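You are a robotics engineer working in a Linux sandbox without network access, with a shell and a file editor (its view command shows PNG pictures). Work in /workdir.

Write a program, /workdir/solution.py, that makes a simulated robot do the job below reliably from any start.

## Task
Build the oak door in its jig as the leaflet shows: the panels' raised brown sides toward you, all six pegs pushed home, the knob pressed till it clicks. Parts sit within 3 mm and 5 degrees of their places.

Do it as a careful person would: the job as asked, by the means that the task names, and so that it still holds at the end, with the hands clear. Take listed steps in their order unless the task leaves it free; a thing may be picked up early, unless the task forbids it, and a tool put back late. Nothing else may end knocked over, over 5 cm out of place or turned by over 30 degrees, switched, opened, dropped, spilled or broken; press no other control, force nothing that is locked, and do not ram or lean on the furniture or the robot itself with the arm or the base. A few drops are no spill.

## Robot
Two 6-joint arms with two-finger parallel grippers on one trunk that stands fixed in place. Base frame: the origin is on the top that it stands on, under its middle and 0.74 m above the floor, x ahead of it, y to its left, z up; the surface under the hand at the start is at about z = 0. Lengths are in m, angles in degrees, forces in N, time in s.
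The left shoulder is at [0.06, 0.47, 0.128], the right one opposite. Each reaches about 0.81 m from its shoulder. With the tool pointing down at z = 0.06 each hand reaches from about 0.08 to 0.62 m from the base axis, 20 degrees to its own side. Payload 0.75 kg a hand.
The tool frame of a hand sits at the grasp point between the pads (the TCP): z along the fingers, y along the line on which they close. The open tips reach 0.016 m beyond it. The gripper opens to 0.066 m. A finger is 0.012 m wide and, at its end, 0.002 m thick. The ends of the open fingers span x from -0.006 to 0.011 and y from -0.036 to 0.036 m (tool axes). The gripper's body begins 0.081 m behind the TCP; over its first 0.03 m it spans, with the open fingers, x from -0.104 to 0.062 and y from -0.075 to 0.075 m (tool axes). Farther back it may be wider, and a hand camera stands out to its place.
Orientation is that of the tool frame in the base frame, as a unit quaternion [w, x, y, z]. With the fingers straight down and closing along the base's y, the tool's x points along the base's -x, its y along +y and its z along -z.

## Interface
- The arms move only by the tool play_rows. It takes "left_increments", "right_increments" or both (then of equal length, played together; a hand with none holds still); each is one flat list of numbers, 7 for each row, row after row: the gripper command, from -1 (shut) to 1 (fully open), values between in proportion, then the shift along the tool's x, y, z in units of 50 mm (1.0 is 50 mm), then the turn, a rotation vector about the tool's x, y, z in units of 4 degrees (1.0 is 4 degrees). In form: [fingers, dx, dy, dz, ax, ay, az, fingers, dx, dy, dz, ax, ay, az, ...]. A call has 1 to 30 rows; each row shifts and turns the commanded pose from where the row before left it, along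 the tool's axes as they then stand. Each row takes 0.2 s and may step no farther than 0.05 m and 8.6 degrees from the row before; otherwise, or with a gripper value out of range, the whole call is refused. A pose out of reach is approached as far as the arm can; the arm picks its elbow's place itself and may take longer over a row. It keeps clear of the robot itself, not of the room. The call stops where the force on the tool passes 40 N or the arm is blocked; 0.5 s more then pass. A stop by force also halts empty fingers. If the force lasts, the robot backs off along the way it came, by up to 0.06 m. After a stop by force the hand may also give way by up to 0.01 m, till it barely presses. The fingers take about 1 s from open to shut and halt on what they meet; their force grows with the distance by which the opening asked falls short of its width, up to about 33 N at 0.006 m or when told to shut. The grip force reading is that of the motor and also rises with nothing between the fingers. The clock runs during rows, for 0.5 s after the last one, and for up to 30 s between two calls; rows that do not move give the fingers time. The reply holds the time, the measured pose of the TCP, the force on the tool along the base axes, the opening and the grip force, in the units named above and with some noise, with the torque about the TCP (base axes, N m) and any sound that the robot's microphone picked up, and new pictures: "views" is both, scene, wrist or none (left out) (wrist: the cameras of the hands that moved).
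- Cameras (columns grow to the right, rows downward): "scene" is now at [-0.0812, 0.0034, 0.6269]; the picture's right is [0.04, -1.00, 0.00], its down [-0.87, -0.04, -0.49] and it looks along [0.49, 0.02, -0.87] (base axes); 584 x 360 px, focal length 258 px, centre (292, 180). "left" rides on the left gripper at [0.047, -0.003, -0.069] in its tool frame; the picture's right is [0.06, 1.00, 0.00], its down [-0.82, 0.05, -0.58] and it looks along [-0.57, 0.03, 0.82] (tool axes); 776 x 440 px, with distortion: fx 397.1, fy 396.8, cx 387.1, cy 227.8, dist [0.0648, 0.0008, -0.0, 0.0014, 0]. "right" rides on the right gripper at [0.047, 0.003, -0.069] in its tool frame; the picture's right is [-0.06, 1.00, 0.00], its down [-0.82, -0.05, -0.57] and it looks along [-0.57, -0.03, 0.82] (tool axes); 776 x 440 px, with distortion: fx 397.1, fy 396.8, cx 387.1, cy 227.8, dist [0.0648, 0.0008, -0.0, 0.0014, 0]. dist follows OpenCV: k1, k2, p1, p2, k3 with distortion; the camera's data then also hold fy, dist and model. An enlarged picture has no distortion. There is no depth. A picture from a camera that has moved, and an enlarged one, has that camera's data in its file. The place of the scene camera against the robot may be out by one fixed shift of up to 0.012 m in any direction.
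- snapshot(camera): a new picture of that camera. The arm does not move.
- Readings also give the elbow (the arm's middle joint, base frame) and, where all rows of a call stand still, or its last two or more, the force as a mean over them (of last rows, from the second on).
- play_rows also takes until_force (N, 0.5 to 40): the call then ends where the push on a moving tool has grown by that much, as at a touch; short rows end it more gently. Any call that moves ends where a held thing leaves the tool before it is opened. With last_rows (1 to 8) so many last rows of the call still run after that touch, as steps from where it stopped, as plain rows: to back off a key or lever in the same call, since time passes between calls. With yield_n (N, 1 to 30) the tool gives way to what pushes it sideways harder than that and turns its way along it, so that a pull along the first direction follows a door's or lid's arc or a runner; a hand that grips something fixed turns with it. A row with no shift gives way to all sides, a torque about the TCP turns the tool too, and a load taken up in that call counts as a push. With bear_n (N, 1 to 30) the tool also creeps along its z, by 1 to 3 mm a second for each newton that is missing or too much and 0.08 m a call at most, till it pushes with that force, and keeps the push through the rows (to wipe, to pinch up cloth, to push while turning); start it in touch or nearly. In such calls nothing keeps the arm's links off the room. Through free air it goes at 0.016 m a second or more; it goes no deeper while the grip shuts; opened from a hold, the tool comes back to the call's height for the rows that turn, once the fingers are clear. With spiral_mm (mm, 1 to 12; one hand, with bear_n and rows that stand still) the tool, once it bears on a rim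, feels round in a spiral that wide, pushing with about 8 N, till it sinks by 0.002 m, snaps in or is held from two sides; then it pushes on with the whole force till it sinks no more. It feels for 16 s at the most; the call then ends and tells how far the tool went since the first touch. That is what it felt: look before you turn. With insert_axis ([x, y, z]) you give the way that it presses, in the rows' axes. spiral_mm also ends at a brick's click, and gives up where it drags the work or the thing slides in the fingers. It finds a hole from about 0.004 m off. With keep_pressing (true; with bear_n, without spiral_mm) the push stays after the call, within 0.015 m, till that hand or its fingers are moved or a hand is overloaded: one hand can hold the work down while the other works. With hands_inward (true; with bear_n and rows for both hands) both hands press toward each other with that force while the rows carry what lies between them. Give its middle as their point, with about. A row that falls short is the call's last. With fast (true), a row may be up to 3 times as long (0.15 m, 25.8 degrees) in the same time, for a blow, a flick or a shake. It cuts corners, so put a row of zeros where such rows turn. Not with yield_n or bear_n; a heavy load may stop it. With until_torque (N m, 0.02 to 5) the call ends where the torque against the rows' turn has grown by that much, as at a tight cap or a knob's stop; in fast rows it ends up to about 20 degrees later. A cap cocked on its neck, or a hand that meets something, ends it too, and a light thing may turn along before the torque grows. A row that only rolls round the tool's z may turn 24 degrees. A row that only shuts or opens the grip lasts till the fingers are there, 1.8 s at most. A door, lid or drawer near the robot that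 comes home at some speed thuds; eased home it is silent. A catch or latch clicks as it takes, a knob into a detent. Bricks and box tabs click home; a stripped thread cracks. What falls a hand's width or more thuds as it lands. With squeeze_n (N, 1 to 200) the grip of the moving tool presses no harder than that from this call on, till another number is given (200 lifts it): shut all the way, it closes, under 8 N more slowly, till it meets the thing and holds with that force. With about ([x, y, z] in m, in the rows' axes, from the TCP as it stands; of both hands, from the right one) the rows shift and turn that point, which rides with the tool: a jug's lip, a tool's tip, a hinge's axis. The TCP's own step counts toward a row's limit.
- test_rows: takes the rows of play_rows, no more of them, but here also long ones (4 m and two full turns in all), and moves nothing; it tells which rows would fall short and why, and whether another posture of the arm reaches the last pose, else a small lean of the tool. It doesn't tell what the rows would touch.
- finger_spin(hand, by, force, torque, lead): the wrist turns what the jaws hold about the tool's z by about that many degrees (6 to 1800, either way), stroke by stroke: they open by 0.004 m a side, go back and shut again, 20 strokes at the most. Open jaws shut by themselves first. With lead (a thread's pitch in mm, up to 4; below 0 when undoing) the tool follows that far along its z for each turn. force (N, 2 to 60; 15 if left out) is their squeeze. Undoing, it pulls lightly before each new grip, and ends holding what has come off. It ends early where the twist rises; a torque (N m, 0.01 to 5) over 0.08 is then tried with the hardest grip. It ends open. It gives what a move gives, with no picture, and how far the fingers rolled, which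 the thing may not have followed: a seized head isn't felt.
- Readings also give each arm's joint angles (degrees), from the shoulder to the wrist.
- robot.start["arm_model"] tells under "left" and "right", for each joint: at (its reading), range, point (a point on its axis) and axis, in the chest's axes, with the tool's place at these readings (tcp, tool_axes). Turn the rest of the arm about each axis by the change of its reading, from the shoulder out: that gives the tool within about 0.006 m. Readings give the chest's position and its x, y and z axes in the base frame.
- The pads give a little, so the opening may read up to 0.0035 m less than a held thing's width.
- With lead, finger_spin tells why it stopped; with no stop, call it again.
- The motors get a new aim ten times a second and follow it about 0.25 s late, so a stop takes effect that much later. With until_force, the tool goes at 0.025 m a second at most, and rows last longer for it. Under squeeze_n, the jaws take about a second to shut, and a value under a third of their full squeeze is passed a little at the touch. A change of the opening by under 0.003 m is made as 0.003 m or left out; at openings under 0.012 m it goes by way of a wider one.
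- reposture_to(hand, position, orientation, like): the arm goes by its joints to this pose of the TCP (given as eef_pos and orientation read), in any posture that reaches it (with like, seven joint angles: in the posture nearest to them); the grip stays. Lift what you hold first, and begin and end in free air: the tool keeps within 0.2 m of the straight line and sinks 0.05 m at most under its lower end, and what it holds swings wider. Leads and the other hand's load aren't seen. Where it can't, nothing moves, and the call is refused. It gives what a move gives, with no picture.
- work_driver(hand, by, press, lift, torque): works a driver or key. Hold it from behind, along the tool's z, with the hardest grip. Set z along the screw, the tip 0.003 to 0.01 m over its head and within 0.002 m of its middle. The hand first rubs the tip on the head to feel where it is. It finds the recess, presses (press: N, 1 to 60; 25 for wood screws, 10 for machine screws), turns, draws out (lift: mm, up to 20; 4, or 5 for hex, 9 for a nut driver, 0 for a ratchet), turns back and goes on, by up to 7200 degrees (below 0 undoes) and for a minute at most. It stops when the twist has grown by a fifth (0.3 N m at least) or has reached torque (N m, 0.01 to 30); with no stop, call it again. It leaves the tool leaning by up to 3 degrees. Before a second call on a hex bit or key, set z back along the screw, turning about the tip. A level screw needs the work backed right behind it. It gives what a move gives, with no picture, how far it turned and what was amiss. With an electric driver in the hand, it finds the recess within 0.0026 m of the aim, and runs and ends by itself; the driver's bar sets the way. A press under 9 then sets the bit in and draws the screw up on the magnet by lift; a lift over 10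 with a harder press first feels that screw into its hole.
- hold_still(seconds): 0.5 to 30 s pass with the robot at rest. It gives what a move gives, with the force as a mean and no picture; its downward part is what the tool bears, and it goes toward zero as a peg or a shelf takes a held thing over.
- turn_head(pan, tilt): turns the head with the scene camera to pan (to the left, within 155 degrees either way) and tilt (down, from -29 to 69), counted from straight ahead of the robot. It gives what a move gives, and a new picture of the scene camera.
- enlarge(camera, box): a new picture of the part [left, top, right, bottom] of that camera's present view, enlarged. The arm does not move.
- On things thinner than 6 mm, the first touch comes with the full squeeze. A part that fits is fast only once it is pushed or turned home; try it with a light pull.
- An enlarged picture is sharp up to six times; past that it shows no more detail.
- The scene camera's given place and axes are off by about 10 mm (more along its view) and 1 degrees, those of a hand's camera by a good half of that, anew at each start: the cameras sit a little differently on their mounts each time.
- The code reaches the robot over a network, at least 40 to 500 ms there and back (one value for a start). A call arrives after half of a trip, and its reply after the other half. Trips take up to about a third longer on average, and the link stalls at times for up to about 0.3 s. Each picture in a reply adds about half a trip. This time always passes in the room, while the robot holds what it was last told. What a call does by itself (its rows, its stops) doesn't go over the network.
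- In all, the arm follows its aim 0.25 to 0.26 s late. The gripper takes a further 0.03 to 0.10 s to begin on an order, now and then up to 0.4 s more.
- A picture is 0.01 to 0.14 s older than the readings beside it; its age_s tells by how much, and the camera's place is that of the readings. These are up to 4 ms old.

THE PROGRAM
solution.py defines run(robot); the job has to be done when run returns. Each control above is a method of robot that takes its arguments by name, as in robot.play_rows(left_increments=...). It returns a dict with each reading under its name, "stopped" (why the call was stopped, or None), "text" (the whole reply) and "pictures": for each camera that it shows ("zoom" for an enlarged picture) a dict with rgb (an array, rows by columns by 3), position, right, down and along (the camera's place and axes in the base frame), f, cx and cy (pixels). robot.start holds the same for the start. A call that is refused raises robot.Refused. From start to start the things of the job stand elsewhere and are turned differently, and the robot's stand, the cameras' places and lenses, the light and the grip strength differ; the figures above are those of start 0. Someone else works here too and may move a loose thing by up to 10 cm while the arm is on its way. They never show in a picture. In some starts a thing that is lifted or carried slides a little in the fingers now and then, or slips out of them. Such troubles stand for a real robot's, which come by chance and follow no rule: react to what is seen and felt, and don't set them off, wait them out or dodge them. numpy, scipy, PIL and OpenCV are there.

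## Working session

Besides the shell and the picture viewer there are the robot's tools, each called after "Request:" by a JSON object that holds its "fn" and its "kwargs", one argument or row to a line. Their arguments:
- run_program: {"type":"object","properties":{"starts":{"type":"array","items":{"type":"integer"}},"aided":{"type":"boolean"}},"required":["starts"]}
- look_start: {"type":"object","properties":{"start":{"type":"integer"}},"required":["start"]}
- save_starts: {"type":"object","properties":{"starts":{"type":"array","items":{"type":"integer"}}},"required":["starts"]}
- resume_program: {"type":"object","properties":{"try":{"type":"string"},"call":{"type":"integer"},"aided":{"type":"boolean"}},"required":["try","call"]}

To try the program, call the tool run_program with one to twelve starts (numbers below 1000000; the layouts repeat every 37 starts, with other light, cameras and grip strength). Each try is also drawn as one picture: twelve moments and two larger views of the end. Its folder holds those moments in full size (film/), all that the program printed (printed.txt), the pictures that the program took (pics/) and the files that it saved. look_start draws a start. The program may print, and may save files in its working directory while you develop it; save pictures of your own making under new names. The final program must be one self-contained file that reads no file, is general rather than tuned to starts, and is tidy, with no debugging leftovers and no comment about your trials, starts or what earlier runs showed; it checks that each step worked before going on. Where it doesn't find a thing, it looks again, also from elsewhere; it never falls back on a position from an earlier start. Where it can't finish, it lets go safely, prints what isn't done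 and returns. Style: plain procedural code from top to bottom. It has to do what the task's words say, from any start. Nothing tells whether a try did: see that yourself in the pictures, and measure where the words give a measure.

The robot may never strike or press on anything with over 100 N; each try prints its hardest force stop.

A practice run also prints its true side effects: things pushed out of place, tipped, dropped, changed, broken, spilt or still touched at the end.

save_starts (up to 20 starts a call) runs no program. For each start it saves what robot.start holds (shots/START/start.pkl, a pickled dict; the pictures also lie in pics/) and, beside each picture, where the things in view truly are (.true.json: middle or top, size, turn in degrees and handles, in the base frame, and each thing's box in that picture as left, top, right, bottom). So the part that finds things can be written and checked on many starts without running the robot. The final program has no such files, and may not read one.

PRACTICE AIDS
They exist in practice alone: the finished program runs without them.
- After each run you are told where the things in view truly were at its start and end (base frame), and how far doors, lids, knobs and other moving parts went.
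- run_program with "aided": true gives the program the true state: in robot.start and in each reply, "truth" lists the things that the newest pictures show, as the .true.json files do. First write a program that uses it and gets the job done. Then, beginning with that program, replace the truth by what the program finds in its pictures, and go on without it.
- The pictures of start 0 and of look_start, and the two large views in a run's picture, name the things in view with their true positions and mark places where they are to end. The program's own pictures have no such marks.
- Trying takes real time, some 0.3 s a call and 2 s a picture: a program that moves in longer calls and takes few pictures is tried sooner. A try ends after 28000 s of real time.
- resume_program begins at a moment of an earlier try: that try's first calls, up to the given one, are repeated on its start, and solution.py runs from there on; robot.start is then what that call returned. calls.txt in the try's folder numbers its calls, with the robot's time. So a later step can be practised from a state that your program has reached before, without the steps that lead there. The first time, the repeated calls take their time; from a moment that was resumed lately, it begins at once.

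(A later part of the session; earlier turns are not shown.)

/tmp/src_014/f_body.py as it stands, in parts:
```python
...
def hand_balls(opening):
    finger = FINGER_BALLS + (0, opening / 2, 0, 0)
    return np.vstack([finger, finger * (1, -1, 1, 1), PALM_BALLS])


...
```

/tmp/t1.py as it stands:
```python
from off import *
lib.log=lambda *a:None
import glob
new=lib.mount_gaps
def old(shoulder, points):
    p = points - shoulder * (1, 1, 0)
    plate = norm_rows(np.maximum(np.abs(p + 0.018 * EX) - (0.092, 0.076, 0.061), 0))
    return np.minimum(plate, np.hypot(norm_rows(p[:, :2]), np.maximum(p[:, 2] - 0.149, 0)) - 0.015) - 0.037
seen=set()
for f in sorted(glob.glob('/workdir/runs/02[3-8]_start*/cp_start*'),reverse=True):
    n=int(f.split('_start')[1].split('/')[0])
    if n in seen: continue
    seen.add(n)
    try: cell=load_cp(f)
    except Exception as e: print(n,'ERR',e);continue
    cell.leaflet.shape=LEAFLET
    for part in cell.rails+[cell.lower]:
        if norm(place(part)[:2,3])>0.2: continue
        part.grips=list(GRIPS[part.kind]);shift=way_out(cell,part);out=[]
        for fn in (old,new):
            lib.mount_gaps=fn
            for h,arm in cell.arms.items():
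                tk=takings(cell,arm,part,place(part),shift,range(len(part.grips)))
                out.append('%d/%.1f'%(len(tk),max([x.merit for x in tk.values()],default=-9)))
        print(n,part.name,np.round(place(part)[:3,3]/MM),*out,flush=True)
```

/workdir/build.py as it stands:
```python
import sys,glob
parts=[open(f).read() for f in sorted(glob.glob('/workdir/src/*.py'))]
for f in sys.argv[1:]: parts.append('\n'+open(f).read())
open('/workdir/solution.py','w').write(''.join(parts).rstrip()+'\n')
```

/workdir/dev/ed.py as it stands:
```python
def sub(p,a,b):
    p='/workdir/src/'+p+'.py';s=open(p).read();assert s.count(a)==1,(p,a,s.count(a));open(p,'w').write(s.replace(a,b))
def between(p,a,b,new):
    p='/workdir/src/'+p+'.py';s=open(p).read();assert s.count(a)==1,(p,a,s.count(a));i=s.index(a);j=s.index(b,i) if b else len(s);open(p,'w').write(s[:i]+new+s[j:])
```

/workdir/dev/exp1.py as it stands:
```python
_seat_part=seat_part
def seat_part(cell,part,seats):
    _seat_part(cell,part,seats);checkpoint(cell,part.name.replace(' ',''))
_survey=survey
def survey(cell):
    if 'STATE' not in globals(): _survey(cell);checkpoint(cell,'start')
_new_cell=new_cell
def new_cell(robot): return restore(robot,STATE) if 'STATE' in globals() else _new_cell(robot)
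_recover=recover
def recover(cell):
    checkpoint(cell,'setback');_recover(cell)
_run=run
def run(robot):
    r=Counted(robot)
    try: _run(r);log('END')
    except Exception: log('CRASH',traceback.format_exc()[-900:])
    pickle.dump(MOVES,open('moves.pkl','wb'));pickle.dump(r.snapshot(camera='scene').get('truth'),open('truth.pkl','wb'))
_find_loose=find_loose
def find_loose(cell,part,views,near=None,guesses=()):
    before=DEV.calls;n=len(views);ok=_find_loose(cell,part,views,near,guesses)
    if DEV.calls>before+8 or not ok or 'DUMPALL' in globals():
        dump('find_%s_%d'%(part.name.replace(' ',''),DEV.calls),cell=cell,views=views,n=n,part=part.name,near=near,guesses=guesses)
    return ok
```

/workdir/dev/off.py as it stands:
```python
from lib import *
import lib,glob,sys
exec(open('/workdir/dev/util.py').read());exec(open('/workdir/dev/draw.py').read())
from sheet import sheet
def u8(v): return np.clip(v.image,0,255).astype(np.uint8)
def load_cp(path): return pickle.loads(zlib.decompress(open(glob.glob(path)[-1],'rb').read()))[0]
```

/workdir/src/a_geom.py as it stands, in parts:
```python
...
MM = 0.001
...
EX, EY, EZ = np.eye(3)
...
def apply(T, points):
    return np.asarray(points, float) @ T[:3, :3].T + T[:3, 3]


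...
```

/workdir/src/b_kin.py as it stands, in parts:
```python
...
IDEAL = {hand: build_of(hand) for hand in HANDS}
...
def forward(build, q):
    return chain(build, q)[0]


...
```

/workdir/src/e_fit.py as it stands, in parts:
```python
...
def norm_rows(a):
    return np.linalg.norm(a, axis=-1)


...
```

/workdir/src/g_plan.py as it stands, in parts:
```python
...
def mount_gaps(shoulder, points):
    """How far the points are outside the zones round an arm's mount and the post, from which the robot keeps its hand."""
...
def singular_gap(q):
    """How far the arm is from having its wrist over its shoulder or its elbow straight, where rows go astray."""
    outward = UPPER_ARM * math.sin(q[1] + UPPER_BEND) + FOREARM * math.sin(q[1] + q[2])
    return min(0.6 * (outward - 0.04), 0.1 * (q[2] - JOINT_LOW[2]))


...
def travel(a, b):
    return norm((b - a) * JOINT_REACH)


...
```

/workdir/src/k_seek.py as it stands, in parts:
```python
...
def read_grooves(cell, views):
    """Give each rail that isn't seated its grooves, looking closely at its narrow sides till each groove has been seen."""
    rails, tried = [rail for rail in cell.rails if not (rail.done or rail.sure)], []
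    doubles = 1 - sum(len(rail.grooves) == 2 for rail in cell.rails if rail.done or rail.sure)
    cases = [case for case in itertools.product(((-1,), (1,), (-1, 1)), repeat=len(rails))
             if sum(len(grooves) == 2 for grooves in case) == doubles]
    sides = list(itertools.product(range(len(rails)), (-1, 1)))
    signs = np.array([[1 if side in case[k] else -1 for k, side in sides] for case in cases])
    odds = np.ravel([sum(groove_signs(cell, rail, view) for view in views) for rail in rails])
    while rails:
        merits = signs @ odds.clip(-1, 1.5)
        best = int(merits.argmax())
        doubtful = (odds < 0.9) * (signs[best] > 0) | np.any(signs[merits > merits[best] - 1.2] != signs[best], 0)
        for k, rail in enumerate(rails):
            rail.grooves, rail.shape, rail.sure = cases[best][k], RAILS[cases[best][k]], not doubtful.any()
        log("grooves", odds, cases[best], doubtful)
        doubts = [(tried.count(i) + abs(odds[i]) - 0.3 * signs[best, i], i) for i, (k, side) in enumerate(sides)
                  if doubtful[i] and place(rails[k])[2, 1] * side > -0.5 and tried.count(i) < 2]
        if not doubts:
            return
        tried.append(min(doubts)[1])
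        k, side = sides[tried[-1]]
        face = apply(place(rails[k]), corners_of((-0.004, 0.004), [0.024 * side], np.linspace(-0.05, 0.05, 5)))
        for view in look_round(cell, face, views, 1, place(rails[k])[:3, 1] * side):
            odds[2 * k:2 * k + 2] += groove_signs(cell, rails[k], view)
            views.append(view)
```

```bash
cd /workdir/dev && cat > /tmp/e7.py <<'EOF'
from ed import *
between('g_plan','def mount_gaps(','def singular_gap(','''def mount_gaps(shoulder, points):
    """How far the points are outside the zones round an arm's mount and the post's foot, from which the robot keeps its hand."""
    p = points - shoulder * (1, 1, 0)
    plate = norm_rows(np.maximum(np.abs(p + 0.018 * EX) - (0.092, 0.076, 0.061), 0))
    column = np.hypot(norm_rows(p[:, :2]), np.maximum(p[:, 2] - 0.149, 0)) - 0.015
    foot = norm_rows(np.maximum(np.abs(points) - (0.042, 0.042, 0.014), 0))
    return np.min([plate, column, foot], 0) - 0.037


''')
EOF
PYTHONPATH=. python3 /tmp/e7.py; cd ..; python3 build.py dev/util.py dev/exp1.py; cat > /tmp/t8.py <<'EOF'
from off import *
hb=hand_balls(0.02);rows=[]
for f in sorted(glob.glob('/workdir/runs/02[3-9]_start*/moves.pkl')):
    best=None
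    for m in pickle.load(open(f,'rb')):
        e=apply(forward(IDEAL[m[1]],m[3]),hb[:,:3]);g=norm_rows(np.maximum(np.abs(e)-(.042,.042,.014),0))-hb[:,3]
        if best is None or g.min()<best[0]: best=(g.min(),f[14:25],m[0],np.round(e[g.argmin()]/MM),round(travel(m[3],m[4][-1])/MM))
    if best: rows.append(best)
for r in sorted(rows,key=lambda r:r[0])[:10]: print(round(r[0]/MM),*r[1:])
EOF
./py 300 - < /tmp/t8.py; ./py 560 dev/pegplan.py '[(0,0.05),(0,0),(0,-0.1)]' '(14,24)' | cut -c1-200
```

```text
17 028_start7/ 774 [ 84. -30.  30.] 12
18 027_start13 744 [76.  8. 45.] 22
24 027_start6/ 898 [ 92. -30.  28.] 19
28 024_start0/ 1007 [43. 73. 60.] 14
28 028_start27 813 [95. 41. 32.] 14
29 027_start11 629 [ 97. -29.  31.] 12
30 028_start30 762 [95. 41. 36.] 13
30 029_start0/ 812 [ 95. -24.  38.] 14
34 023_start24 691 [80. 77. 48.] 15
37 029_start5/ 882 [55. 55. 76.] 585
(14, 0, 0.05) llo-1(0.1,0.3) lup-1(0.3,0.6) lup+0(0.5,0.5) llo+0(-0.2,0.5) D-0.1/-16 lup+1(-0.1,0.2) D-0.3/-16 Tllo+1(0.5,0.5) lup-1(0.5,-0.7)
(24, 0, 0.05) llo-1(0.1,0.3) lup-1(0.3,0.6) lup+0(0.5,0.5) llo+0(-0.0,0.5) D0.0/-10 Tllo+1(0.5,0.5) D-0.5/-16 Tlup+1(0.4,0.5) lup-1(0.6,-0.8)
(14, 0, 0) lup-1(0.1,0.4) llo-1(0.6,0.1) lup+0(0.5,0.5) llo+0(0.3,0.5) llo+1(-0.1,0.5) D0.0/-10 lup+1(-0.1,0.2) Tlup-1(0.6,0.6)
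(24, 0, 0) lup-1(0.1,0.4) llo-1(0.6,-0.0) lup+0(0.5,0.5) llo+0(0.4,0.5) llo+1(0.0,0.5) D0.0/-10 lup+1(-0.1,0.2) Tlup-1(0.6,0.6)
(14, 0, -0.1) rlo-1(0.0,0.4) rup-1(0.1,0.5) lup+0(0.5,0.2) llo+0(0.6,0.3) llo+1(0.6,0.5) lup+1(0.5,0.5) lup-1(-0.5,0.6)
(24, 0, -0.1) rlo-1(0.1,0.4) rup-1(0.1,0.5) lup+0(0.5,0.2) llo+0(0.6,0.3) llo+1(0.6,0.5) lup+1(0.5,0.5) lup-1(-0.6,0.6)
```

```bash
cd /workdir && sed -i 's/02\[3-8\]_start/02[3-9]_start/; s/>0.2: continue/>0.17: continue/' /tmp/t1.py && ./py 500 - < /tmp/t1.py; (MD=/tmp/m ./py 400 dev/mock1.py 24 > /tmp/mock.out 2>&1 &); sleep 200;  grep -E "PLAN|SETBACK|CRASH|END|grooves" /tmp/m/log.txt | cut -c1-140 | tail -12; cat /tmp/mock.out | tail
```

```text
35 rail 3 [  35. -164.   10.] 0/-9.0 16/-1.8 0/-9.0 7/-1.8
35 plain stile [148.   8.  22.] 206/0.6 87/0.6 206/0.6 87/0.6
29 rail 2 [109. -97.  10.] 111/0.3 78/0.5 111/0.3 78/0.5
8 rail 3 [ 114. -106.    9.] 114/0.3 73/0.5 111/0.3 68/0.5
11 rail 2 [133. -45.   9.] 98/0.4 174/0.4 95/0.4 171/0.4
70/90 CRASH vey
  File "<string>", line 1752, in read_grooves
24 52 90 68
    return _wrapfunc(a, 'round', decimals=decimals, out=out)
    return _wrapit(obj, method, *args, **kwds)
    result = getattr(arr, method)(*args, **kwds)
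numpy._core._exceptions._UFuncOutputCastingError: Cannot cast ufunc 'multiply' output from dtype('float64') to dtype('bool') with casting rule 'same_kind'
```

```bash
cd /workdir && sed -i 's/log("grooves", odds, cases\[best\], doubtful)/log("grooves", odds, cases[best], doubtful * 1)/' src/k_seek.py && python3 build.py dev/util.py dev/exp1.py && (MD=/tmp/m ./py 570 dev/mock1.py 24 > /tmp/mock.out 2>&1 &) ; (MD=/tmp/m2 FAULT='{"rail":35}' ./py 570 dev/mock1.py 36 > /tmp/mock2.out 2>&1 &); sleep 290;  grep -hE "PLAN|SETBACK|CRASH|END|grooves" /tmp/m/log.txt /tmp/m2/log.txt | cut -c1-120 | tail -30; cat /tmp/mock.out /tmp/mock2.out | tail
```

```text
81/101 grooves [0.81 -0.89 1.13 -0.5 0.75 1.65] ((-1,), (-1,), (-1, 1)) [1 0 0 0 1 0]
86/107 grooves [0.81 -0.89 1.13 -0.5 1.75 1.65] ((-1,), (-1,), (-1, 1)) [1 0 0 0 0 0]
92/116 grooves [1.81 -0.89 1.13 -0.5 1.75 1.65] ((-1,), (-1,), (-1, 1)) [0 0 0 0 0 0]
96/126 PLAN rail 2 right table False 2.4 grip 1 [0 0 -15] tool z [0 0 -1]
124/165 PLAN plain stile left jig False 3.17 grip 0 [0 0 5] tool z [0 -0.5 -0.87]
169/206 PLAN rail 1 right mortise False 3.97 grip 1 [0 0 0] tool z [1 0 -0]
214/259 PLAN rail 2 left mortise False 3.88 grip 1 [0 0 0] tool z [1 0 -0]
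258/308 PLAN rail 3 right mortise False 3.91 grip 1 [0 0 0] tool z [1 0 -0]
301/361 PLAN panel 1 right bay True 0.54 grip 0 [-1.9 -14 35] tool z [-0 0.98 -0.17]
380/456 PLAN panel 2 right bay False 3.17 grip 0 [-1.9 0 35] tool z [-0 0.53 -0.85]
433/517 PLAN knob stile left top False 2.79 grip 0 [0 0 5] tool z [0 -0.5 -0.87]
479/561 PLAN peg 1 left hole False 3.39 grip 1 [-10 0 0] tool z [0.55 -0.84 -0]
545/666 PLAN peg 2 left hole False 3.88 grip 1 [-10 0 0] tool z [0.76 -0.46 -0.46]
70/96 grooves [0.65 -0.21 0.09 -0.3 0.68 0.62] ((-1,), (-1,), (-1, 1)) [1 0 1 1 1 1]
75/100 grooves [0.65 -0.21 1.09 -0.3 0.68 0.62] ((-1,), (-1,), (-1, 1)) [1 0 0 0 1 1]
80/104 grooves [0.65 -0.21 1.09 -0.3 0.68 1.62] ((-1,), (-1,), (-1, 1)) [1 0 0 0 1 0]
86/112 grooves [1.65 -0.21 1.09 -0.3 0.68 1.62] ((-1,), (-1,), (-1, 1)) [0 0 0 0 1 0]
91/117 grooves [1.65 -0.21 1.09 -0.3 1.01 1.62] ((-1,), (-1,), (-1, 1)) [0 0 0 0 0 0]
94/123 PLAN plain stile left jig False 3.17 grip 0 [0 0 5] tool z [-0 -0.5 -0.87]
140/166 PLAN rail 1 right mortise False 3.87 grip 1 [0 0 0] tool z [1 -0 0]
160/192 SETBACK the rail 1 has turned in the fingers
174/204 PLAN rail 1 right mortise False 4.38 grip 1 [0 0 0] tool z [0.82 0.01 -0.57]
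205/242 PLAN rail 2 right mortise False 3.29 grip 1 [0 0 -15] tool z [0.97 -0 -0.26]
249/296 PLAN rail 3 right mortise False 3.96 grip 1 [0 0 0] tool z [1 -0 0]
293/354 PLAN panel 1 right bay False 1.19 grip 0 [-1.9 -14 35] tool z [0 0.53 -0.85]
348/423 PLAN panel 2 right bay False 3.23 grip 0 [-1.9 0 35] tool z [0 0.41 -0.91]
401/485 PLAN knob stile left table False 2.31 grip 0 [0 0 5] tool z [0.11 -0.49 -0.87]
432/524 PLAN knob stile right top False 3.12 grip 0 [0 0 5] tool z [0 0.34 -0.94]
476/569 PLAN peg 1 left hole False 3.33 grip 1 [-10 0 0] tool z [0.54 -0.81 0.22]
520/636 PLAN peg 2 right hole False 3.52 grip 1 [-10 0 0] tool z [0.66 -0 -0.75]
```

Request:
{"fn": "run_program", "kwargs": {
  "starts": [70,72,42,65,68,57,45,46,49,48,39,38],
  "aided": true
}}

```text
start 70: the program ran to its end; ended at 2534 s after 1248 calls; force stops 0; side effects: none; picture: runs/030_start70/film.png
truly, at the start (base frame, m): plain door stile middle [0.45, 0.32, 0.031], turned -90.0 degrees; knob stile middle [0.51, 0.32, 0.031], turned -90.0 degrees; end rail middle [0.518, 0.102, 0.023], turned -118.0 degrees; double-grooved rail middle [0.072, -0.245, 0.01], turned 15.0 degrees; end rail middle [0.202, -0.046, 0.01], turned 150.0 degrees; raised door panel middle [0.358, -0.2, 0.08], turned -90.0 degrees; raised door panel middle [0.433, -0.2, 0.08], turned -90.0 degrees; walnut peg middle [0.277, 0.398, 0.03], turned -90.0 degrees; walnut peg middle [0.277, 0.442, 0.03], turned -90.0 degrees; walnut peg middle [0.277, 0.488, 0.03], turned -90.0 degrees; walnut peg middle [0.277, 0.533, 0.03], turned -90.0 degrees; walnut peg middle [0.367, 0.397, 0.03], turned -90.0 degrees; walnut peg middle [0.367, 0.443, 0.03], turned -90.0 degrees; door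 knob middle [0.356, 0.533, 0.029], turned -90.0 degrees
truly, at the end (base frame, m): plain door stile middle [0.35, 0.13, 0.035], turned 90.0 degrees; knob stile middle [0.35, 0.13, 0.205], turned -90.0 degrees; end rail middle [0.35, 0.288, 0.12], turned -90.0 degrees; double-grooved rail middle [0.35, 0.131, 0.12], turned 90.0 degrees; end rail middle [0.35, -0.027, 0.12], turned 90.0 degrees; raised door panel middle [0.348, 0.21, 0.119], turned -90.0 degrees; raised door panel middle [0.348, 0.053, 0.119], turned -90.0 degrees; walnut peg middle [0.342, -0.027, 0.04], turned -93.0 degrees; walnut peg middle [0.343, 0.131, 0.04], turned -87.0 degrees; walnut peg middle [0.343, 0.288, 0.199], turned -91.0 degrees; walnut peg middle [0.342, 0.288, 0.04], turned -80.0 degrees; walnut peg middle [0.343, -0.027, 0.199], turned -90.0 degrees; walnut peg middle [0.343, 0.131, 0.199], turned -91.0 degrees; door knob middle [0.333, 0.05, 0.207], turned -90.0 degrees
The door is built.

start 72: the program ran to its end; ended at 2266 s after 1137 calls; force stops 0; side effects: none; picture: runs/030_start72/film.png
truly, at the start (base frame, m): plain door stile middle [0.155, 0.032, 0.023], turned 82.0 degrees; knob stile middle [0.46, 0.17, 0.031], turned -90.0 degrees; end rail middle [0.037, -0.165, 0.01], turned 33.0 degrees; double-grooved rail middle [0.261, -0.516, 0.01], turned -55.0 degrees; end rail middle [0.073, -0.179, 0.029], turned -7.0 degrees; raised door panel middle [0.308, -0.35, 0.08], turned -90.0 degrees; raised door panel middle [0.383, -0.35, 0.08], turned -90.0 degrees; walnut peg middle [0.227, 0.248, 0.03], turned -90.0 degrees; walnut peg middle [0.227, 0.293, 0.03], turned -90.0 degrees; walnut peg middle [0.227, 0.338, 0.03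], turned -90.0 degrees; walnut peg middle [0.227, 0.383, 0.03], turned -90.0 degrees; walnut peg middle [0.317, 0.248, 0.03], turned -90.0 degrees; walnut peg middle [0.317, 0.293, 0.03], turned -90.0 degrees; door knob middle [0.306, 0.383, 0.029], turned -90.0 degrees; door leaflet middle [0.618, -0.141, 0.133], turned -87.0 degrees
truly, at the end (base frame, m): plain door stile middle [0.3, -0.019, 0.035], turned 90.0 degrees; knob stile middle [0.3, -0.019, 0.205], turned -90.0 degrees; end rail middle [0.301, 0.138, 0.12], turned -90.0 degrees; double-grooved rail middle [0.3, -0.019, 0.12], turned -90.0 degrees; end rail middle [0.3, -0.177, 0.12], turned 90.0 degrees; raised door panel middle [0.299, 0.06, 0.119], turned -90.0 degrees; raised door panel middle [0.298, -0.097, 0.119], turned -90.0 degrees; walnut peg middle [0.292, -0.176, 0.04], turned -100.0 degrees; walnut peg middle [0.293, -0.019, 0.04], turned -91.0 degrees; walnut peg middle [0.294, 0.139, 0.04], turned -93.0 degrees; walnut peg middle [0.293, 0.138, 0.199], turned 98.0 degrees; walnut peg middle [0.293, -0.177, 0.199], turned 92.0 degrees; walnut peg middle [0.293, -0.02, 0.199], turned -90.0 degrees; door knob middle [0.283, -0.099, 0.207], turned -90.0 degrees
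The door is built.

start 42: the program ran to its end; ended at 1815 s after 1003 calls; force stops 0; side effects: none; picture: runs/030_start42/film.png
truly, at the start (base frame, m): plain door stile middle [0.45, 0.02, 0.031], turned -90.0 degrees; knob stile middle [0.51, 0.02, 0.031], turned -90.0 degrees; end rail middle [0.501, -0.378, 0.01], turned -135.0 degrees; double-grooved rail middle [0.301, -0.347, 0.033], turned 21.0 degrees; end rail middle [0.142, -0.652, 0.01], turned 23.0 degrees; raised door panel middle [0.358, -0.5, 0.08], turned -90.0 degrees; raised door panel middle [0.433, -0.5, 0.08], turned -90.0 degrees; walnut peg middle [0.277, 0.098, 0.03], turned -90.0 degrees; walnut peg middle [0.277, 0.143, 0.03], turned -90.0 degrees; walnut peg middle [0.277, 0.188, 0.03], turned -90.0 degrees; walnut peg middle [0.277, 0.233, 0.03], turned -90.0 degrees; walnut peg middle [0.367, 0.098, 0.03], turned -90.0 degrees; walnut peg middle [0.367, 0.143, 0.03], turned -90.0 degrees; door knob middle [0.356, 0.233, 0.029], turned -90.0 degrees; door leaflet middle [0.661, -0.158, 0.133], turned -91.0 degrees
truly, at the end (base frame, m): plain door stile middle [0.35, -0.169, 0.035], turned -90.0 degrees; knob stile middle [0.35, -0.169, 0.205], turned -90.0 degrees; end rail middle [0.35, -0.326, 0.12], turned 90.0 degrees; double-grooved rail middle [0.35, -0.169, 0.12], turned 90.0 degrees; end rail middle [0.35, -0.011, 0.12], turned -90.0 degrees; raised door panel middle [0.348, -0.089, 0.119], turned -90.0 degrees; raised door panel middle [0.348, -0.247, 0.119], turned -90.0 degrees; walnut peg middle [0.343, -0.326, 0.199], turned -92.0 degrees; walnut peg middle [0.342, -0.169, 0.199], turned -100.0 degrees; walnut peg middle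 [0.343, -0.169, 0.04], turned -93.0 degrees; walnut peg middle [0.343, -0.012, 0.04], turned -89.0 degrees; walnut peg middle [0.343, -0.326, 0.04], turned -94.0 degrees; walnut peg middle [0.343, -0.011, 0.199], turned 99.0 degrees; door knob middle [0.333, -0.249, 0.207], turned -90.0 degrees
Setback: the fingers don't find the plain stile where it was
Setback: the fingers don't find the knob stile where it was
The door is built.

start 65: the program ran to its end; ended at 2000 s after 1057 calls; force stops 0; side effects: none; picture: runs/030_start65/film.png
truly, at the start (base frame, m): plain door stile middle [0.22, 0.092, 0.023], turned 102.0 degrees; knob stile middle [0.51, 0.22, 0.031], turned -90.0 degrees; end rail middle [0.479, 0.049, 0.05], turned -84.0 degrees; double-grooved rail middle [0.52, -0.352, 0.01], turned 154.0 degrees; end rail middle [0.48, -0.091, 0.01], turned -19.0 degrees; raised door panel middle [0.358, -0.3, 0.08], turned -90.0 degrees; raised door panel middle [0.433, -0.3, 0.08], turned -90.0 degrees; walnut peg middle [0.277, 0.298, 0.03], turned -90.0 degrees; walnut peg middle [0.277, 0.343, 0.03], turned -90.0 degrees; walnut peg middle [0.277, 0.388, 0.03], turned -90.0 degrees; walnut peg middle [0.277, 0.433, 0.03], turned -90.0 degrees; walnut peg middle [0.367, 0.298, 0.03], turned -90.0 degrees; walnut peg middle [0.367, 0.343, 0.03], turned -90.0 degrees; door knob middle [0.356, 0.433, 0.029], turned -90.0 degrees; door leaflet middle [0.674, -0.03, 0.133], turned -90.0 degrees
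truly, at the end (base frame, m): plain door stile middle [0.35, 0.03, 0.035], turned 90.0 degrees; knob stile middle [0.35, 0.029, 0.205], turned -90.0 degrees; end rail middle [0.35, 0.187, 0.12], turned -90.0 degrees; double-grooved rail middle [0.35, 0.03, 0.12], turned 90.0 degrees; end rail middle [0.35, -0.128, 0.12], turned 90.0 degrees; raised door panel middle [0.348, 0.109, 0.119], turned -90.0 degrees; raised door panel middle [0.348, -0.048, 0.119], turned -90.0 degrees; walnut peg middle [0.343, -0.128, 0.199], turned 100.0 degrees; walnut peg middle [0.343, 0.03, 0.04], turned -93.0 degrees; walnut peg middle [0.342, 0.187, 0.199], turned -89.0 degrees; walnut peg middle [0.343, 0.187, 0.04], turned -89.0 degrees; walnut peg middle [0.342, -0.128, 0.04], turned -92.0 degrees; walnut peg middle [0.343, 0.03, 0.199], turned -90.0 degrees; door knob middle [0.333, -0.051, 0.207], turned -90.0 degrees
The door is built.

start 68: the program ran to its end; ended at 2045 s after 1055 calls; force stops 0; side effects: none; picture: runs/030_start68/film.png
truly, at the start (base frame, m): plain door stile middle [0.331, 0.363, 0.023], turned -179.0 degrees; knob stile middle [0.51, 0.02, 0.031], turned -90.0 degrees; end rail middle [0.473, -0.087, 0.028], turned 175.0 degrees; double-grooved rail middle [0.253, -0.269, 0.01], turned 13.0 degrees; end rail middle [0.511, -0.272, 0.01], turned 1.0 degrees; raised door panel middle [0.358, -0.5, 0.08], turned -90.0 degrees; raised door panel middle [0.433, -0.5, 0.08], turned -90.0 degrees; walnut peg middle [0.277, 0.098, 0.03], turned -90.0 degrees; walnut peg middle [0.277, 0.142, 0.03], turned -90.0 degrees; walnut peg middle [0.277, 0.188, 0.03], turned -90.0 degrees; walnut peg middle [0.277, 0.233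, 0.03], turned -90.0 degrees; walnut peg middle [0.367, 0.097, 0.03], turned -90.0 degrees; walnut peg middle [0.367, 0.143, 0.03], turned -90.0 degrees; door knob middle [0.356, 0.233, 0.029], turned -90.0 degrees; door leaflet middle [0.677, -0.196, 0.133], turned -89.0 degrees
truly, at the end (base frame, m): plain door stile middle [0.35, -0.169, 0.035], turned 90.0 degrees; knob stile middle [0.349, -0.169, 0.205], turned -90.0 degrees; end rail middle [0.35, -0.327, 0.12], turned 90.0 degrees; double-grooved rail middle [0.35, -0.169, 0.12], turned -90.0 degrees; end rail middle [0.35, -0.012, 0.12], turned -90.0 degrees; raised door panel middle [0.348, -0.089, 0.119], turned -90.0 degrees; raised door panel middle [0.348, -0.247, 0.119], turned -90.0 degrees; walnut peg middle [0.342, -0.326, 0.199], turned -92.0 degrees; walnut peg middle [0.343, -0.169, 0.04], turned -92.0 degrees; walnut peg middle [0.343, -0.012, 0.04], turned -90.0 degrees; walnut peg middle [0.343, -0.011, 0.199], turned -92.0 degrees; walnut peg middle [0.342, -0.327, 0.04], turned -93.0 degrees; walnut peg middle [0.342, -0.168, 0.199], turned -100.0 degrees; door knob middle [0.332, -0.249, 0.207], turned -90.0 degrees
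The door is built.

start 57: the program ran to its end; ended at 3984 s after 1869 calls; force stops 1, the hardest at 40 N; side effects: none; picture: runs/030_start57/film.png
truly, at the start (base frame, m): plain door stile middle [0.46, -0.138, 0.027], turned 94.0 degrees; knob stile middle [0.51, 0.12, 0.031], turned -90.0 degrees; end rail middle [0.162, -0.129, 0.01], turned -88.0 degrees; double-grooved rail middle [0.171, -0.286, 0.01], turned -170.0 degrees; end rail middle [0.338, -0.323, 0.088], turned 68.0 degrees; raised door panel middle [0.36, -0.4, 0.08], turned -90.0 degrees; raised door panel middle [0.433, -0.4, 0.08], turned -90.0 degrees; walnut peg middle [0.277, 0.198, 0.03], turned -90.0 degrees; walnut peg middle [0.277, 0.243, 0.03], turned -90.0 degrees; walnut peg middle [0.277, 0.288, 0.03], turned -90.0 degrees; walnut peg middle [0.277, 0.333, 0.03], turned -90.0 degrees; walnut peg middle [0.367, 0.198, 0.03], turned -90.0 degrees; walnut peg middle [0.367, 0.243, 0.03], turned -90.0 degrees; door knob middle [0.356, 0.333, 0.029], turned -90.0 degrees; door leaflet middle [0.658, -0.136, 0.133], turned -87.0 degrees
truly, at the end (base frame, m): plain door stile middle [0.35, -0.069, 0.035], turned 90.0 degrees; knob stile middle [0.35, -0.069, 0.205], turned 90.0 degrees; end rail middle [0.35, -0.227, 0.12], turned 90.0 degrees; double-grooved rail middle [0.35, -0.069, 0.12], turned 90.0 degrees; end rail middle [0.35, 0.088, 0.12], turned -90.0 degrees; raised door panel middle [0.348, 0.009, 0.119], turned -90.0 degrees; raised door panel middle [0.348, -0.148, 0.119], turned -90.0 degrees; walnut peg middle [0.342, -0.227, 0.04], turned -94.0 degrees; walnut peg middle [0.341, 0.089, 0.04], turned -91.0 degrees; walnut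 peg middle [0.342, 0.089, 0.199], turned -91.0 degrees; walnut peg middle [0.343, -0.226, 0.199], turned 93.0 degrees; walnut peg middle [0.343, -0.069, 0.199], turned -90.0 degrees; door knob middle [0.152, -0.521, 0.01], turned 95.0 degrees
Setback: the left arm was stopped: stopped in row 16 (left hand): the held thing left the tool; the commanded pose is now the measured one
Setback: the knob won't go into its hole
Setback: the left arm can't move straight there
Setback: the left arm can't move straight there
Setback: the left arm was stopped: stopped in row 13 (left hand): the force on the tool passed its limit at 40 N (the readings are from after the stop); the commanded pose is now the measured one
Setback: the knob has moved
Setback: the knob is nowhere to be seen
Setback: the knob is nowhere to be seen
Not done: peg 5, knob

start 45: the program ran to its end; ended at 2226 s after 1191 calls; force stops 0; side effects: none; picture: runs/030_start45/film.png
truly, at the start (base frame, m): plain door stile middle [0.185, 0.291, 0.023], turned -90.0 degrees; knob stile middle [0.51, 0.32, 0.031], turned -90.0 degrees; end rail middle [0.265, -0.136, 0.044], turned 111.0 degrees; double-grooved rail middle [0.141, -0.291, 0.01], turned 14.0 degrees; end rail middle [0.12, -0.098, 0.01], turned -9.0 degrees; raised door panel middle [0.358, -0.2, 0.08], turned -90.0 degrees; raised door panel middle [0.433, -0.2, 0.08], turned -90.0 degrees; walnut peg middle [0.277, 0.398, 0.03], turned -90.0 degrees; walnut peg middle [0.277, 0.443, 0.03], turned -90.0 degrees; walnut peg middle [0.277, 0.488, 0.03], turned -90.0 degrees; walnut peg middle [0.277, 0.533, 0.03], turned -90.0 degrees; walnut peg middle [0.367, 0.398, 0.03], turned -90.0 degrees; walnut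 peg middle [0.367, 0.443, 0.03], turned -90.0 degrees; door knob middle [0.356, 0.533, 0.029], turned -90.0 degrees; door leaflet middle [0.645, 0.065, 0.133], turned -91.0 degrees
truly, at the end (base frame, m): plain door stile middle [0.35, 0.13, 0.035], turned 90.0 degrees; knob stile middle [0.35, 0.129, 0.205], turned -90.0 degrees; end rail middle [0.35, 0.287, 0.12], turned -90.0 degrees; double-grooved rail middle [0.35, 0.129, 0.12], turned 90.0 degrees; end rail middle [0.35, -0.028, 0.12], turned 90.0 degrees; raised door panel middle [0.348, 0.208, 0.119], turned -90.0 degrees; raised door panel middle [0.348, 0.051, 0.119], turned -90.0 degrees; walnut peg middle [0.343, -0.028, 0.04], turned -93.0 degrees; walnut peg middle [0.343, 0.129, 0.04], turned -91.0 degrees; walnut peg middle [0.342, 0.287, 0.04], turned -88.0 degrees; walnut peg middle [0.343, 0.287, 0.199], turned -80.0 degrees; walnut peg middle [0.343, -0.028, 0.199], turned -93.0 degrees; walnut peg middle [0.343, 0.129, 0.199], turned -91.0 degrees; door knob middle [0.333, 0.049, 0.207], turned -90.0 degrees
The door is built.

start 46: the program ran to its end; ended at 2094 s after 1191 calls; force stops 0; side effects: none; picture: runs/030_start46/film.png
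truly, at the start (base frame, m): plain door stile middle [0.409, 0.398, 0.023], turned 92.0 degrees; knob stile middle [0.51, 0.32, 0.031], turned -90.0 degrees; end rail middle [0.159, 0.175, 0.01], turned 5.0 degrees; double-grooved rail middle [0.249, -0.031, 0.01], turned -17.0 degrees; end rail middle [0.458, -0.334, 0.01], turned -107.0 degrees; raised door panel middle [0.358, -0.2, 0.08], turned -90.0 degrees; raised door panel middle [0.433, -0.2, 0.08], turned -90.0 degrees; walnut peg middle [0.277, 0.398, 0.03], turned -90.0 degrees; walnut peg middle [0.277, 0.442, 0.03], turned -90.0 degrees; walnut peg middle [0.277, 0.488, 0.03], turned -90.0 degrees; walnut peg middle [0.277, 0.533, 0.03], turned -90.0 degrees; walnut peg middle [0.367, 0.397, 0.03], turned -90.0 degrees; walnut peg middle [0.367, 0.443, 0.03], turned -90.0 degrees; door knob middle [0.356, 0.533, 0.029], turned -90.0 degrees
truly, at the end (base frame, m): plain door stile middle [0.35, 0.13, 0.035], turned 90.0 degrees; knob stile middle [0.349, 0.13, 0.205], turned -90.0 degrees; end rail middle [0.35, 0.287, 0.12], turned -90.0 degrees; double-grooved rail middle [0.35, 0.13, 0.12], turned 90.0 degrees; end rail middle [0.35, -0.027, 0.12], turned 90.0 degrees; raised door panel middle [0.348, 0.209, 0.119], turned -90.0 degrees; raised door panel middle [0.348, 0.052, 0.119], turned -90.0 degrees; walnut peg middle [0.342, -0.027, 0.04], turned -92.0 degrees; walnut peg middle [0.343, 0.13, 0.04], turned -89.0 degrees; walnut peg middle [0.342, 0.287, 0.199], turned -91.0 degrees; walnut peg middle [0.343, 0.288, 0.04], turned -89.0 degrees; walnut peg middle [0.342, -0.028, 0.199], turned -89.0 degrees; walnut peg middle [0.343, 0.13, 0.199], turned -91.0 degrees; door knob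 middle [0.332, 0.05, 0.207], turned -90.0 degrees
The door is built.

start 49: the program ran to its end; ended at 2416 s after 1149 calls; force stops 0; side effects: none; picture: runs/030_start49/film.png
truly, at the start (base frame, m): plain door stile middle [0.271, 0.014, 0.023], turned -91.0 degrees; knob stile middle [0.51, 0.22, 0.031], turned -90.0 degrees; end rail middle [0.152, 0.1, 0.01], turned -161.0 degrees; double-grooved rail middle [0.544, -0.391, 0.01], turned 173.0 degrees; end rail middle [0.267, -0.228, 0.045], turned 87.0 degrees; raised door panel middle [0.358, -0.3, 0.08], turned -90.0 degrees; raised door panel middle [0.433, -0.3, 0.08], turned -90.0 degrees; walnut peg middle [0.277, 0.298, 0.03], turned -90.0 degrees; walnut peg middle [0.277, 0.342, 0.03], turned -90.0 degrees; walnut peg middle [0.277, 0.388, 0.03], turned -90.0 degrees; walnut peg middle [0.277, 0.433, 0.03], turned -90.0 degrees; walnut peg middle [0.367, 0.297, 0.03], turned -90.0 degrees; walnut peg middle [0.367, 0.343, 0.03], turned -90.0 degrees; door knob middle [0.356, 0.433, 0.029], turned -90.0 degrees; door leaflet middle [0.673, -0.026, 0.133], turned -88.0 degrees
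truly, at the end (base frame, m): plain door stile middle [0.35, 0.031, 0.035], turned -90.0 degrees; knob stile middle [0.35, 0.031, 0.205], turned -90.0 degrees; end rail middle [0.35, 0.188, 0.12], turned -90.0 degrees; double-grooved rail middle [0.35, 0.031, 0.12], turned -90.0 degrees; end rail middle [0.35, -0.127, 0.12], turned 90.0 degrees; raised door panel middle [0.348, 0.11, 0.119], turned -90.0 degrees; raised door panel middle [0.348, -0.047, 0.119], turned -90.0 degrees; walnut peg middle [0.343, -0.127, 0.199], turned 102.0 degrees; walnut peg middle [0.342, 0.031, 0.04], turned -91.0 degrees; walnut peg middle [0.342, 0.188, 0.199], turned -90.0 degrees; walnut peg middle [0.342, 0.188, 0.04], turned -91.0 degrees; walnut peg middle [0.342, -0.127, 0.04], turned -100.0 degrees; walnut peg middle [0.343, 0.031, 0.199], turned -88.0 degrees; door knob middle [0.333, -0.049, 0.207], turned -90.0 degrees
Setback: the fingers don't find the rail 2 where it was
The door is built.

start 48: the program ran to its end; ended at 2399 s after 1090 calls; force stops 0; side effects: none; picture: runs/030_start48/film.png
truly, at the start (base frame, m): plain door stile middle [0.4, 0.17, 0.031], turned -90.0 degrees; knob stile middle [0.46, 0.17, 0.031], turned -90.0 degrees; end rail middle [0.468, -0.248, 0.01], turned -148.0 degrees; double-grooved rail middle [0.15, -0.052, 0.01], turned -151.0 degrees; end rail middle [0.406, -0.446, 0.081], turned 39.0 degrees; raised door panel middle [0.308, -0.35, 0.08], turned -90.0 degrees; raised door panel middle [0.382, -0.349, 0.08], turned -90.0 degrees; walnut peg middle [0.227, 0.248, 0.03], turned -90.0 degrees; walnut peg middle [0.227, 0.293, 0.03], turned -90.0 degrees; walnut peg middle [0.227, 0.338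, 0.03], turned -90.0 degrees; walnut peg middle [0.227, 0.383, 0.03], turned -90.0 degrees; walnut peg middle [0.317, 0.248, 0.03], turned -90.0 degrees; walnut peg middle [0.317, 0.293, 0.03], turned -90.0 degrees; door knob middle [0.306, 0.383, 0.029], turned -90.0 degrees; door leaflet middle [0.624, -0.08, 0.133], turned -90.0 degrees
truly, at the end (base frame, m): plain door stile middle [0.3, -0.019, 0.035], turned -90.0 degrees; knob stile middle [0.3, -0.019, 0.205], turned -90.0 degrees; end rail middle [0.3, -0.177, 0.12], turned 90.0 degrees; double-grooved rail middle [0.3, -0.019, 0.12], turned -90.0 degrees; end rail middle [0.3, 0.138, 0.12], turned -90.0 degrees; raised door panel middle [0.298, 0.06, 0.119], turned -90.0 degrees; raised door panel middle [0.298, -0.097, 0.119], turned -90.0 degrees; walnut peg middle [0.293, -0.177, 0.04], turned -91.0 degrees; walnut peg middle [0.293, -0.019, 0.04], turned -91.0 degrees; walnut peg middle [0.293, 0.138, 0.04], turned -93.0 degrees; walnut peg middle [0.293, 0.138, 0.199], turned -93.0 degrees; walnut peg middle [0.292, -0.176, 0.199], turned 99.0 degrees; walnut peg middle [0.293, -0.019, 0.199], turned -91.0 degrees; door knob middle [0.283, -0.099, 0.207], turned -90.0 degrees
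The door is built.

start 39: the program ran to its end; ended at 2010 s after 1084 calls; force stops 0; side effects: none; picture: runs/030_start39/film.png
truly, at the start (base frame, m): plain door stile middle [0.45, 0.22, 0.031], turned -90.0 degrees; knob stile middle [0.51, 0.22, 0.031], turned -90.0 degrees; end rail middle [0.461, -0.437, 0.01], turned 102.0 degrees; double-grooved rail middle [0.205, -0.299, 0.029], turned -105.0 degrees; end rail middle [0.197, -0.019, 0.01], turned -2.0 degrees; raised door panel middle [0.358, -0.3, 0.08], turned -90.0 degrees; raised door panel middle [0.433, -0.3, 0.08], turned -90.0 degrees; walnut peg middle [0.277, 0.298, 0.03], turned -90.0 degrees; walnut peg middle [0.277, 0.343, 0.03], turned -90.0 degrees; walnut peg middle [0.277, 0.388, 0.03], turned -90.0 degrees; walnut peg middle [0.277, 0.433, 0.03], turned -90.0 degrees; walnut peg middle [0.367, 0.298, 0.03], turned -90.0 degrees; walnut peg middle [0.367, 0.343, 0.03], turned -90.0 degrees; door knob middle [0.356, 0.433, 0.029], turned -90.0 degrees; door leaflet middle [0.663, -0.006, 0.133], turned -91.0 degrees
truly, at the end (base frame, m): plain door stile middle [0.35, 0.03, 0.035], turned -90.0 degrees; knob stile middle [0.35, 0.029, 0.205], turned -90.0 degrees; end rail middle [0.35, -0.128, 0.12], turned 90.0 degrees; double-grooved rail middle [0.35, 0.03, 0.12], turned 90.0 degrees; end rail middle [0.35, 0.187, 0.12], turned -90.0 degrees; raised door panel middle [0.348, 0.109, 0.119], turned -90.0 degrees; raised door panel middle [0.347, -0.05, 0.119], turned -90.0 degrees; walnut peg middle [0.342, -0.128, 0.199], turned 98.0 degrees; walnut peg middle [0.343, 0.03, 0.04], turned -90.0 degrees; walnut peg middle [0.342, 0.186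, 0.199], turned -93.0 degrees; walnut peg middle [0.342, 0.188, 0.04], turned -91.0 degrees; walnut peg middle [0.343, -0.128, 0.04], turned -100.0 degrees; walnut peg middle [0.342, 0.029, 0.199], turned -90.0 degrees; door knob middle [0.333, -0.051, 0.207], turned -90.0 degrees
Setback: the fingers don't find the rail 2 where it was
Setback: the right arm was stopped: stopped in row 8 (right hand): the held thing left the tool; the commanded pose is now the measured one
The door is built.

start 38: the program ran to its end; ended at 2123 s after 1116 calls; force stops 0; side effects: none; picture: runs/030_start38/film.png
truly, at the start (base frame, m): plain door stile middle [0.45, 0.17, 0.031], turned -90.0 degrees; knob stile middle [0.51, 0.17, 0.031], turned -90.0 degrees; end rail middle [0.531, -0.484, 0.01], turned -37.0 degrees; double-grooved rail middle [0.397, -0.425, 0.026], turned 90.0 degrees; end rail middle [0.194, 0.02, 0.01], turned -20.0 degrees; raised door panel middle [0.357, -0.35, 0.08], turned -90.0 degrees; raised door panel middle [0.433, -0.35, 0.08], turned -90.0 degrees; walnut peg middle [0.277, 0.248, 0.03], turned -90.0 degrees; walnut peg middle [0.277, 0.293, 0.03], turned -90.0 degrees; walnut peg middle [0.277, 0.338, 0.03], turned -90.0 degrees; walnut peg middle [0.277, 0.383, 0.03], turned -90.0 degrees; walnut peg middle [0.367, 0.248, 0.03], turned -90.0 degrees; walnut peg middle [0.367, 0.293, 0.03], turned -90.0 degrees; door knob middle [0.356, 0.383, 0.029], turned -90.0 degrees; door leaflet middle [0.671, -0.08, 0.133], turned -87.0 degrees
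truly, at the end (base frame, m): plain door stile middle [0.35, -0.019, 0.035], turned -90.0 degrees; knob stile middle [0.35, -0.019, 0.205], turned -90.0 degrees; end rail middle [0.35, -0.177, 0.12], turned 90.0 degrees; double-grooved rail middle [0.35, -0.019, 0.12], turned -90.0 degrees; end rail middle [0.35, 0.138, 0.12], turned -90.0 degrees; raised door panel middle [0.348, 0.06, 0.119], turned -90.0 degrees; raised door panel middle [0.348, -0.097, 0.119], turned -90.0 degrees; walnut peg middle [0.343, -0.177, 0.04], turned -94.0 degrees; walnut peg middle [0.343, -0.019, 0.04], turned -91.0 degrees; walnut peg middle [0.343, 0.138, 0.04], turned -91.0 degrees; walnut peg middle [0.343, 0.138, 0.199], turned -91.0 degrees; walnut peg middle [0.342, -0.177, 0.199], turned 101.0 degrees; walnut peg middle [0.342, -0.02, 0.199], turned -89.0 degrees; door knob middle [0.333, -0.099, 0.207], turned -90.0 degrees
The door is built.
```

```bash
cd /workdir; ls; wc -l src/*.py; ls runs/030_start57 | head -50; wc -l runs/030_start57/log.txt
```

```text
build.py
dev
lib.py
old
pics
py
runs
shots
solution.py
src
start0
tab.py
v
    75 src/a_geom.py
   108 src/b_kin.py
    74 src/c_shapes.py
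   103 src/d_kit.py
   244 src/e_fit.py
    86 src/f_body.py
   133 src/g_plan.py
   288 src/h_move.py
   207 src/i_see.py
   125 src/j_survey.py
   319 src/k_seek.py
   306 src/l_grip.py
   298 src/m_take.py
   227 src/n_seat.py
   183 src/o_door.py
    98 src/z_main.py
  2874 total
calls.txt
cp_knobstile_566.bin
cp_panel1_423.bin
cp_panel2_479.bin
cp_peg1_616.bin
cp_peg2_664.bin
cp_peg3_715.bin
cp_peg4_785.bin
cp_peg5_833.bin
cp_peg6_886.bin
cp_plainstile_226.bin
cp_rail1_273.bin
cp_rail2_320.bin
cp_rail3_364.bin
cp_setback_1136.bin
cp_setback_1186.bin
cp_setback_132.bin
cp_setback_1373.bin
cp_setback_1411.bin
cp_setback_1474.bin
cp_setback_1478.bin
cp_setback_1501.bin
cp_setback_1557.bin
cp_setback_1710.bin
cp_setback_502.bin
cp_start_99.bin
film
film.png
find_knob_1710.pkl
find_knob_1865.pkl
log.txt
moves.pkl
pics
printed.txt
snap0112.jpg
snap0116.jpg
snap0117.jpg
snap0122.jpg
snap0123.jpg
snap0128.jpg
snap0192.jpg
snap0193.jpg
snap0197.jpg
snap0198.jpg
snap0202.jpg
snap0203.jpg
snap0205.jpg
snap0206.jpg
snap0218.jpg
snap0219.jpg
1447 runs/030_start57/log.txt
```

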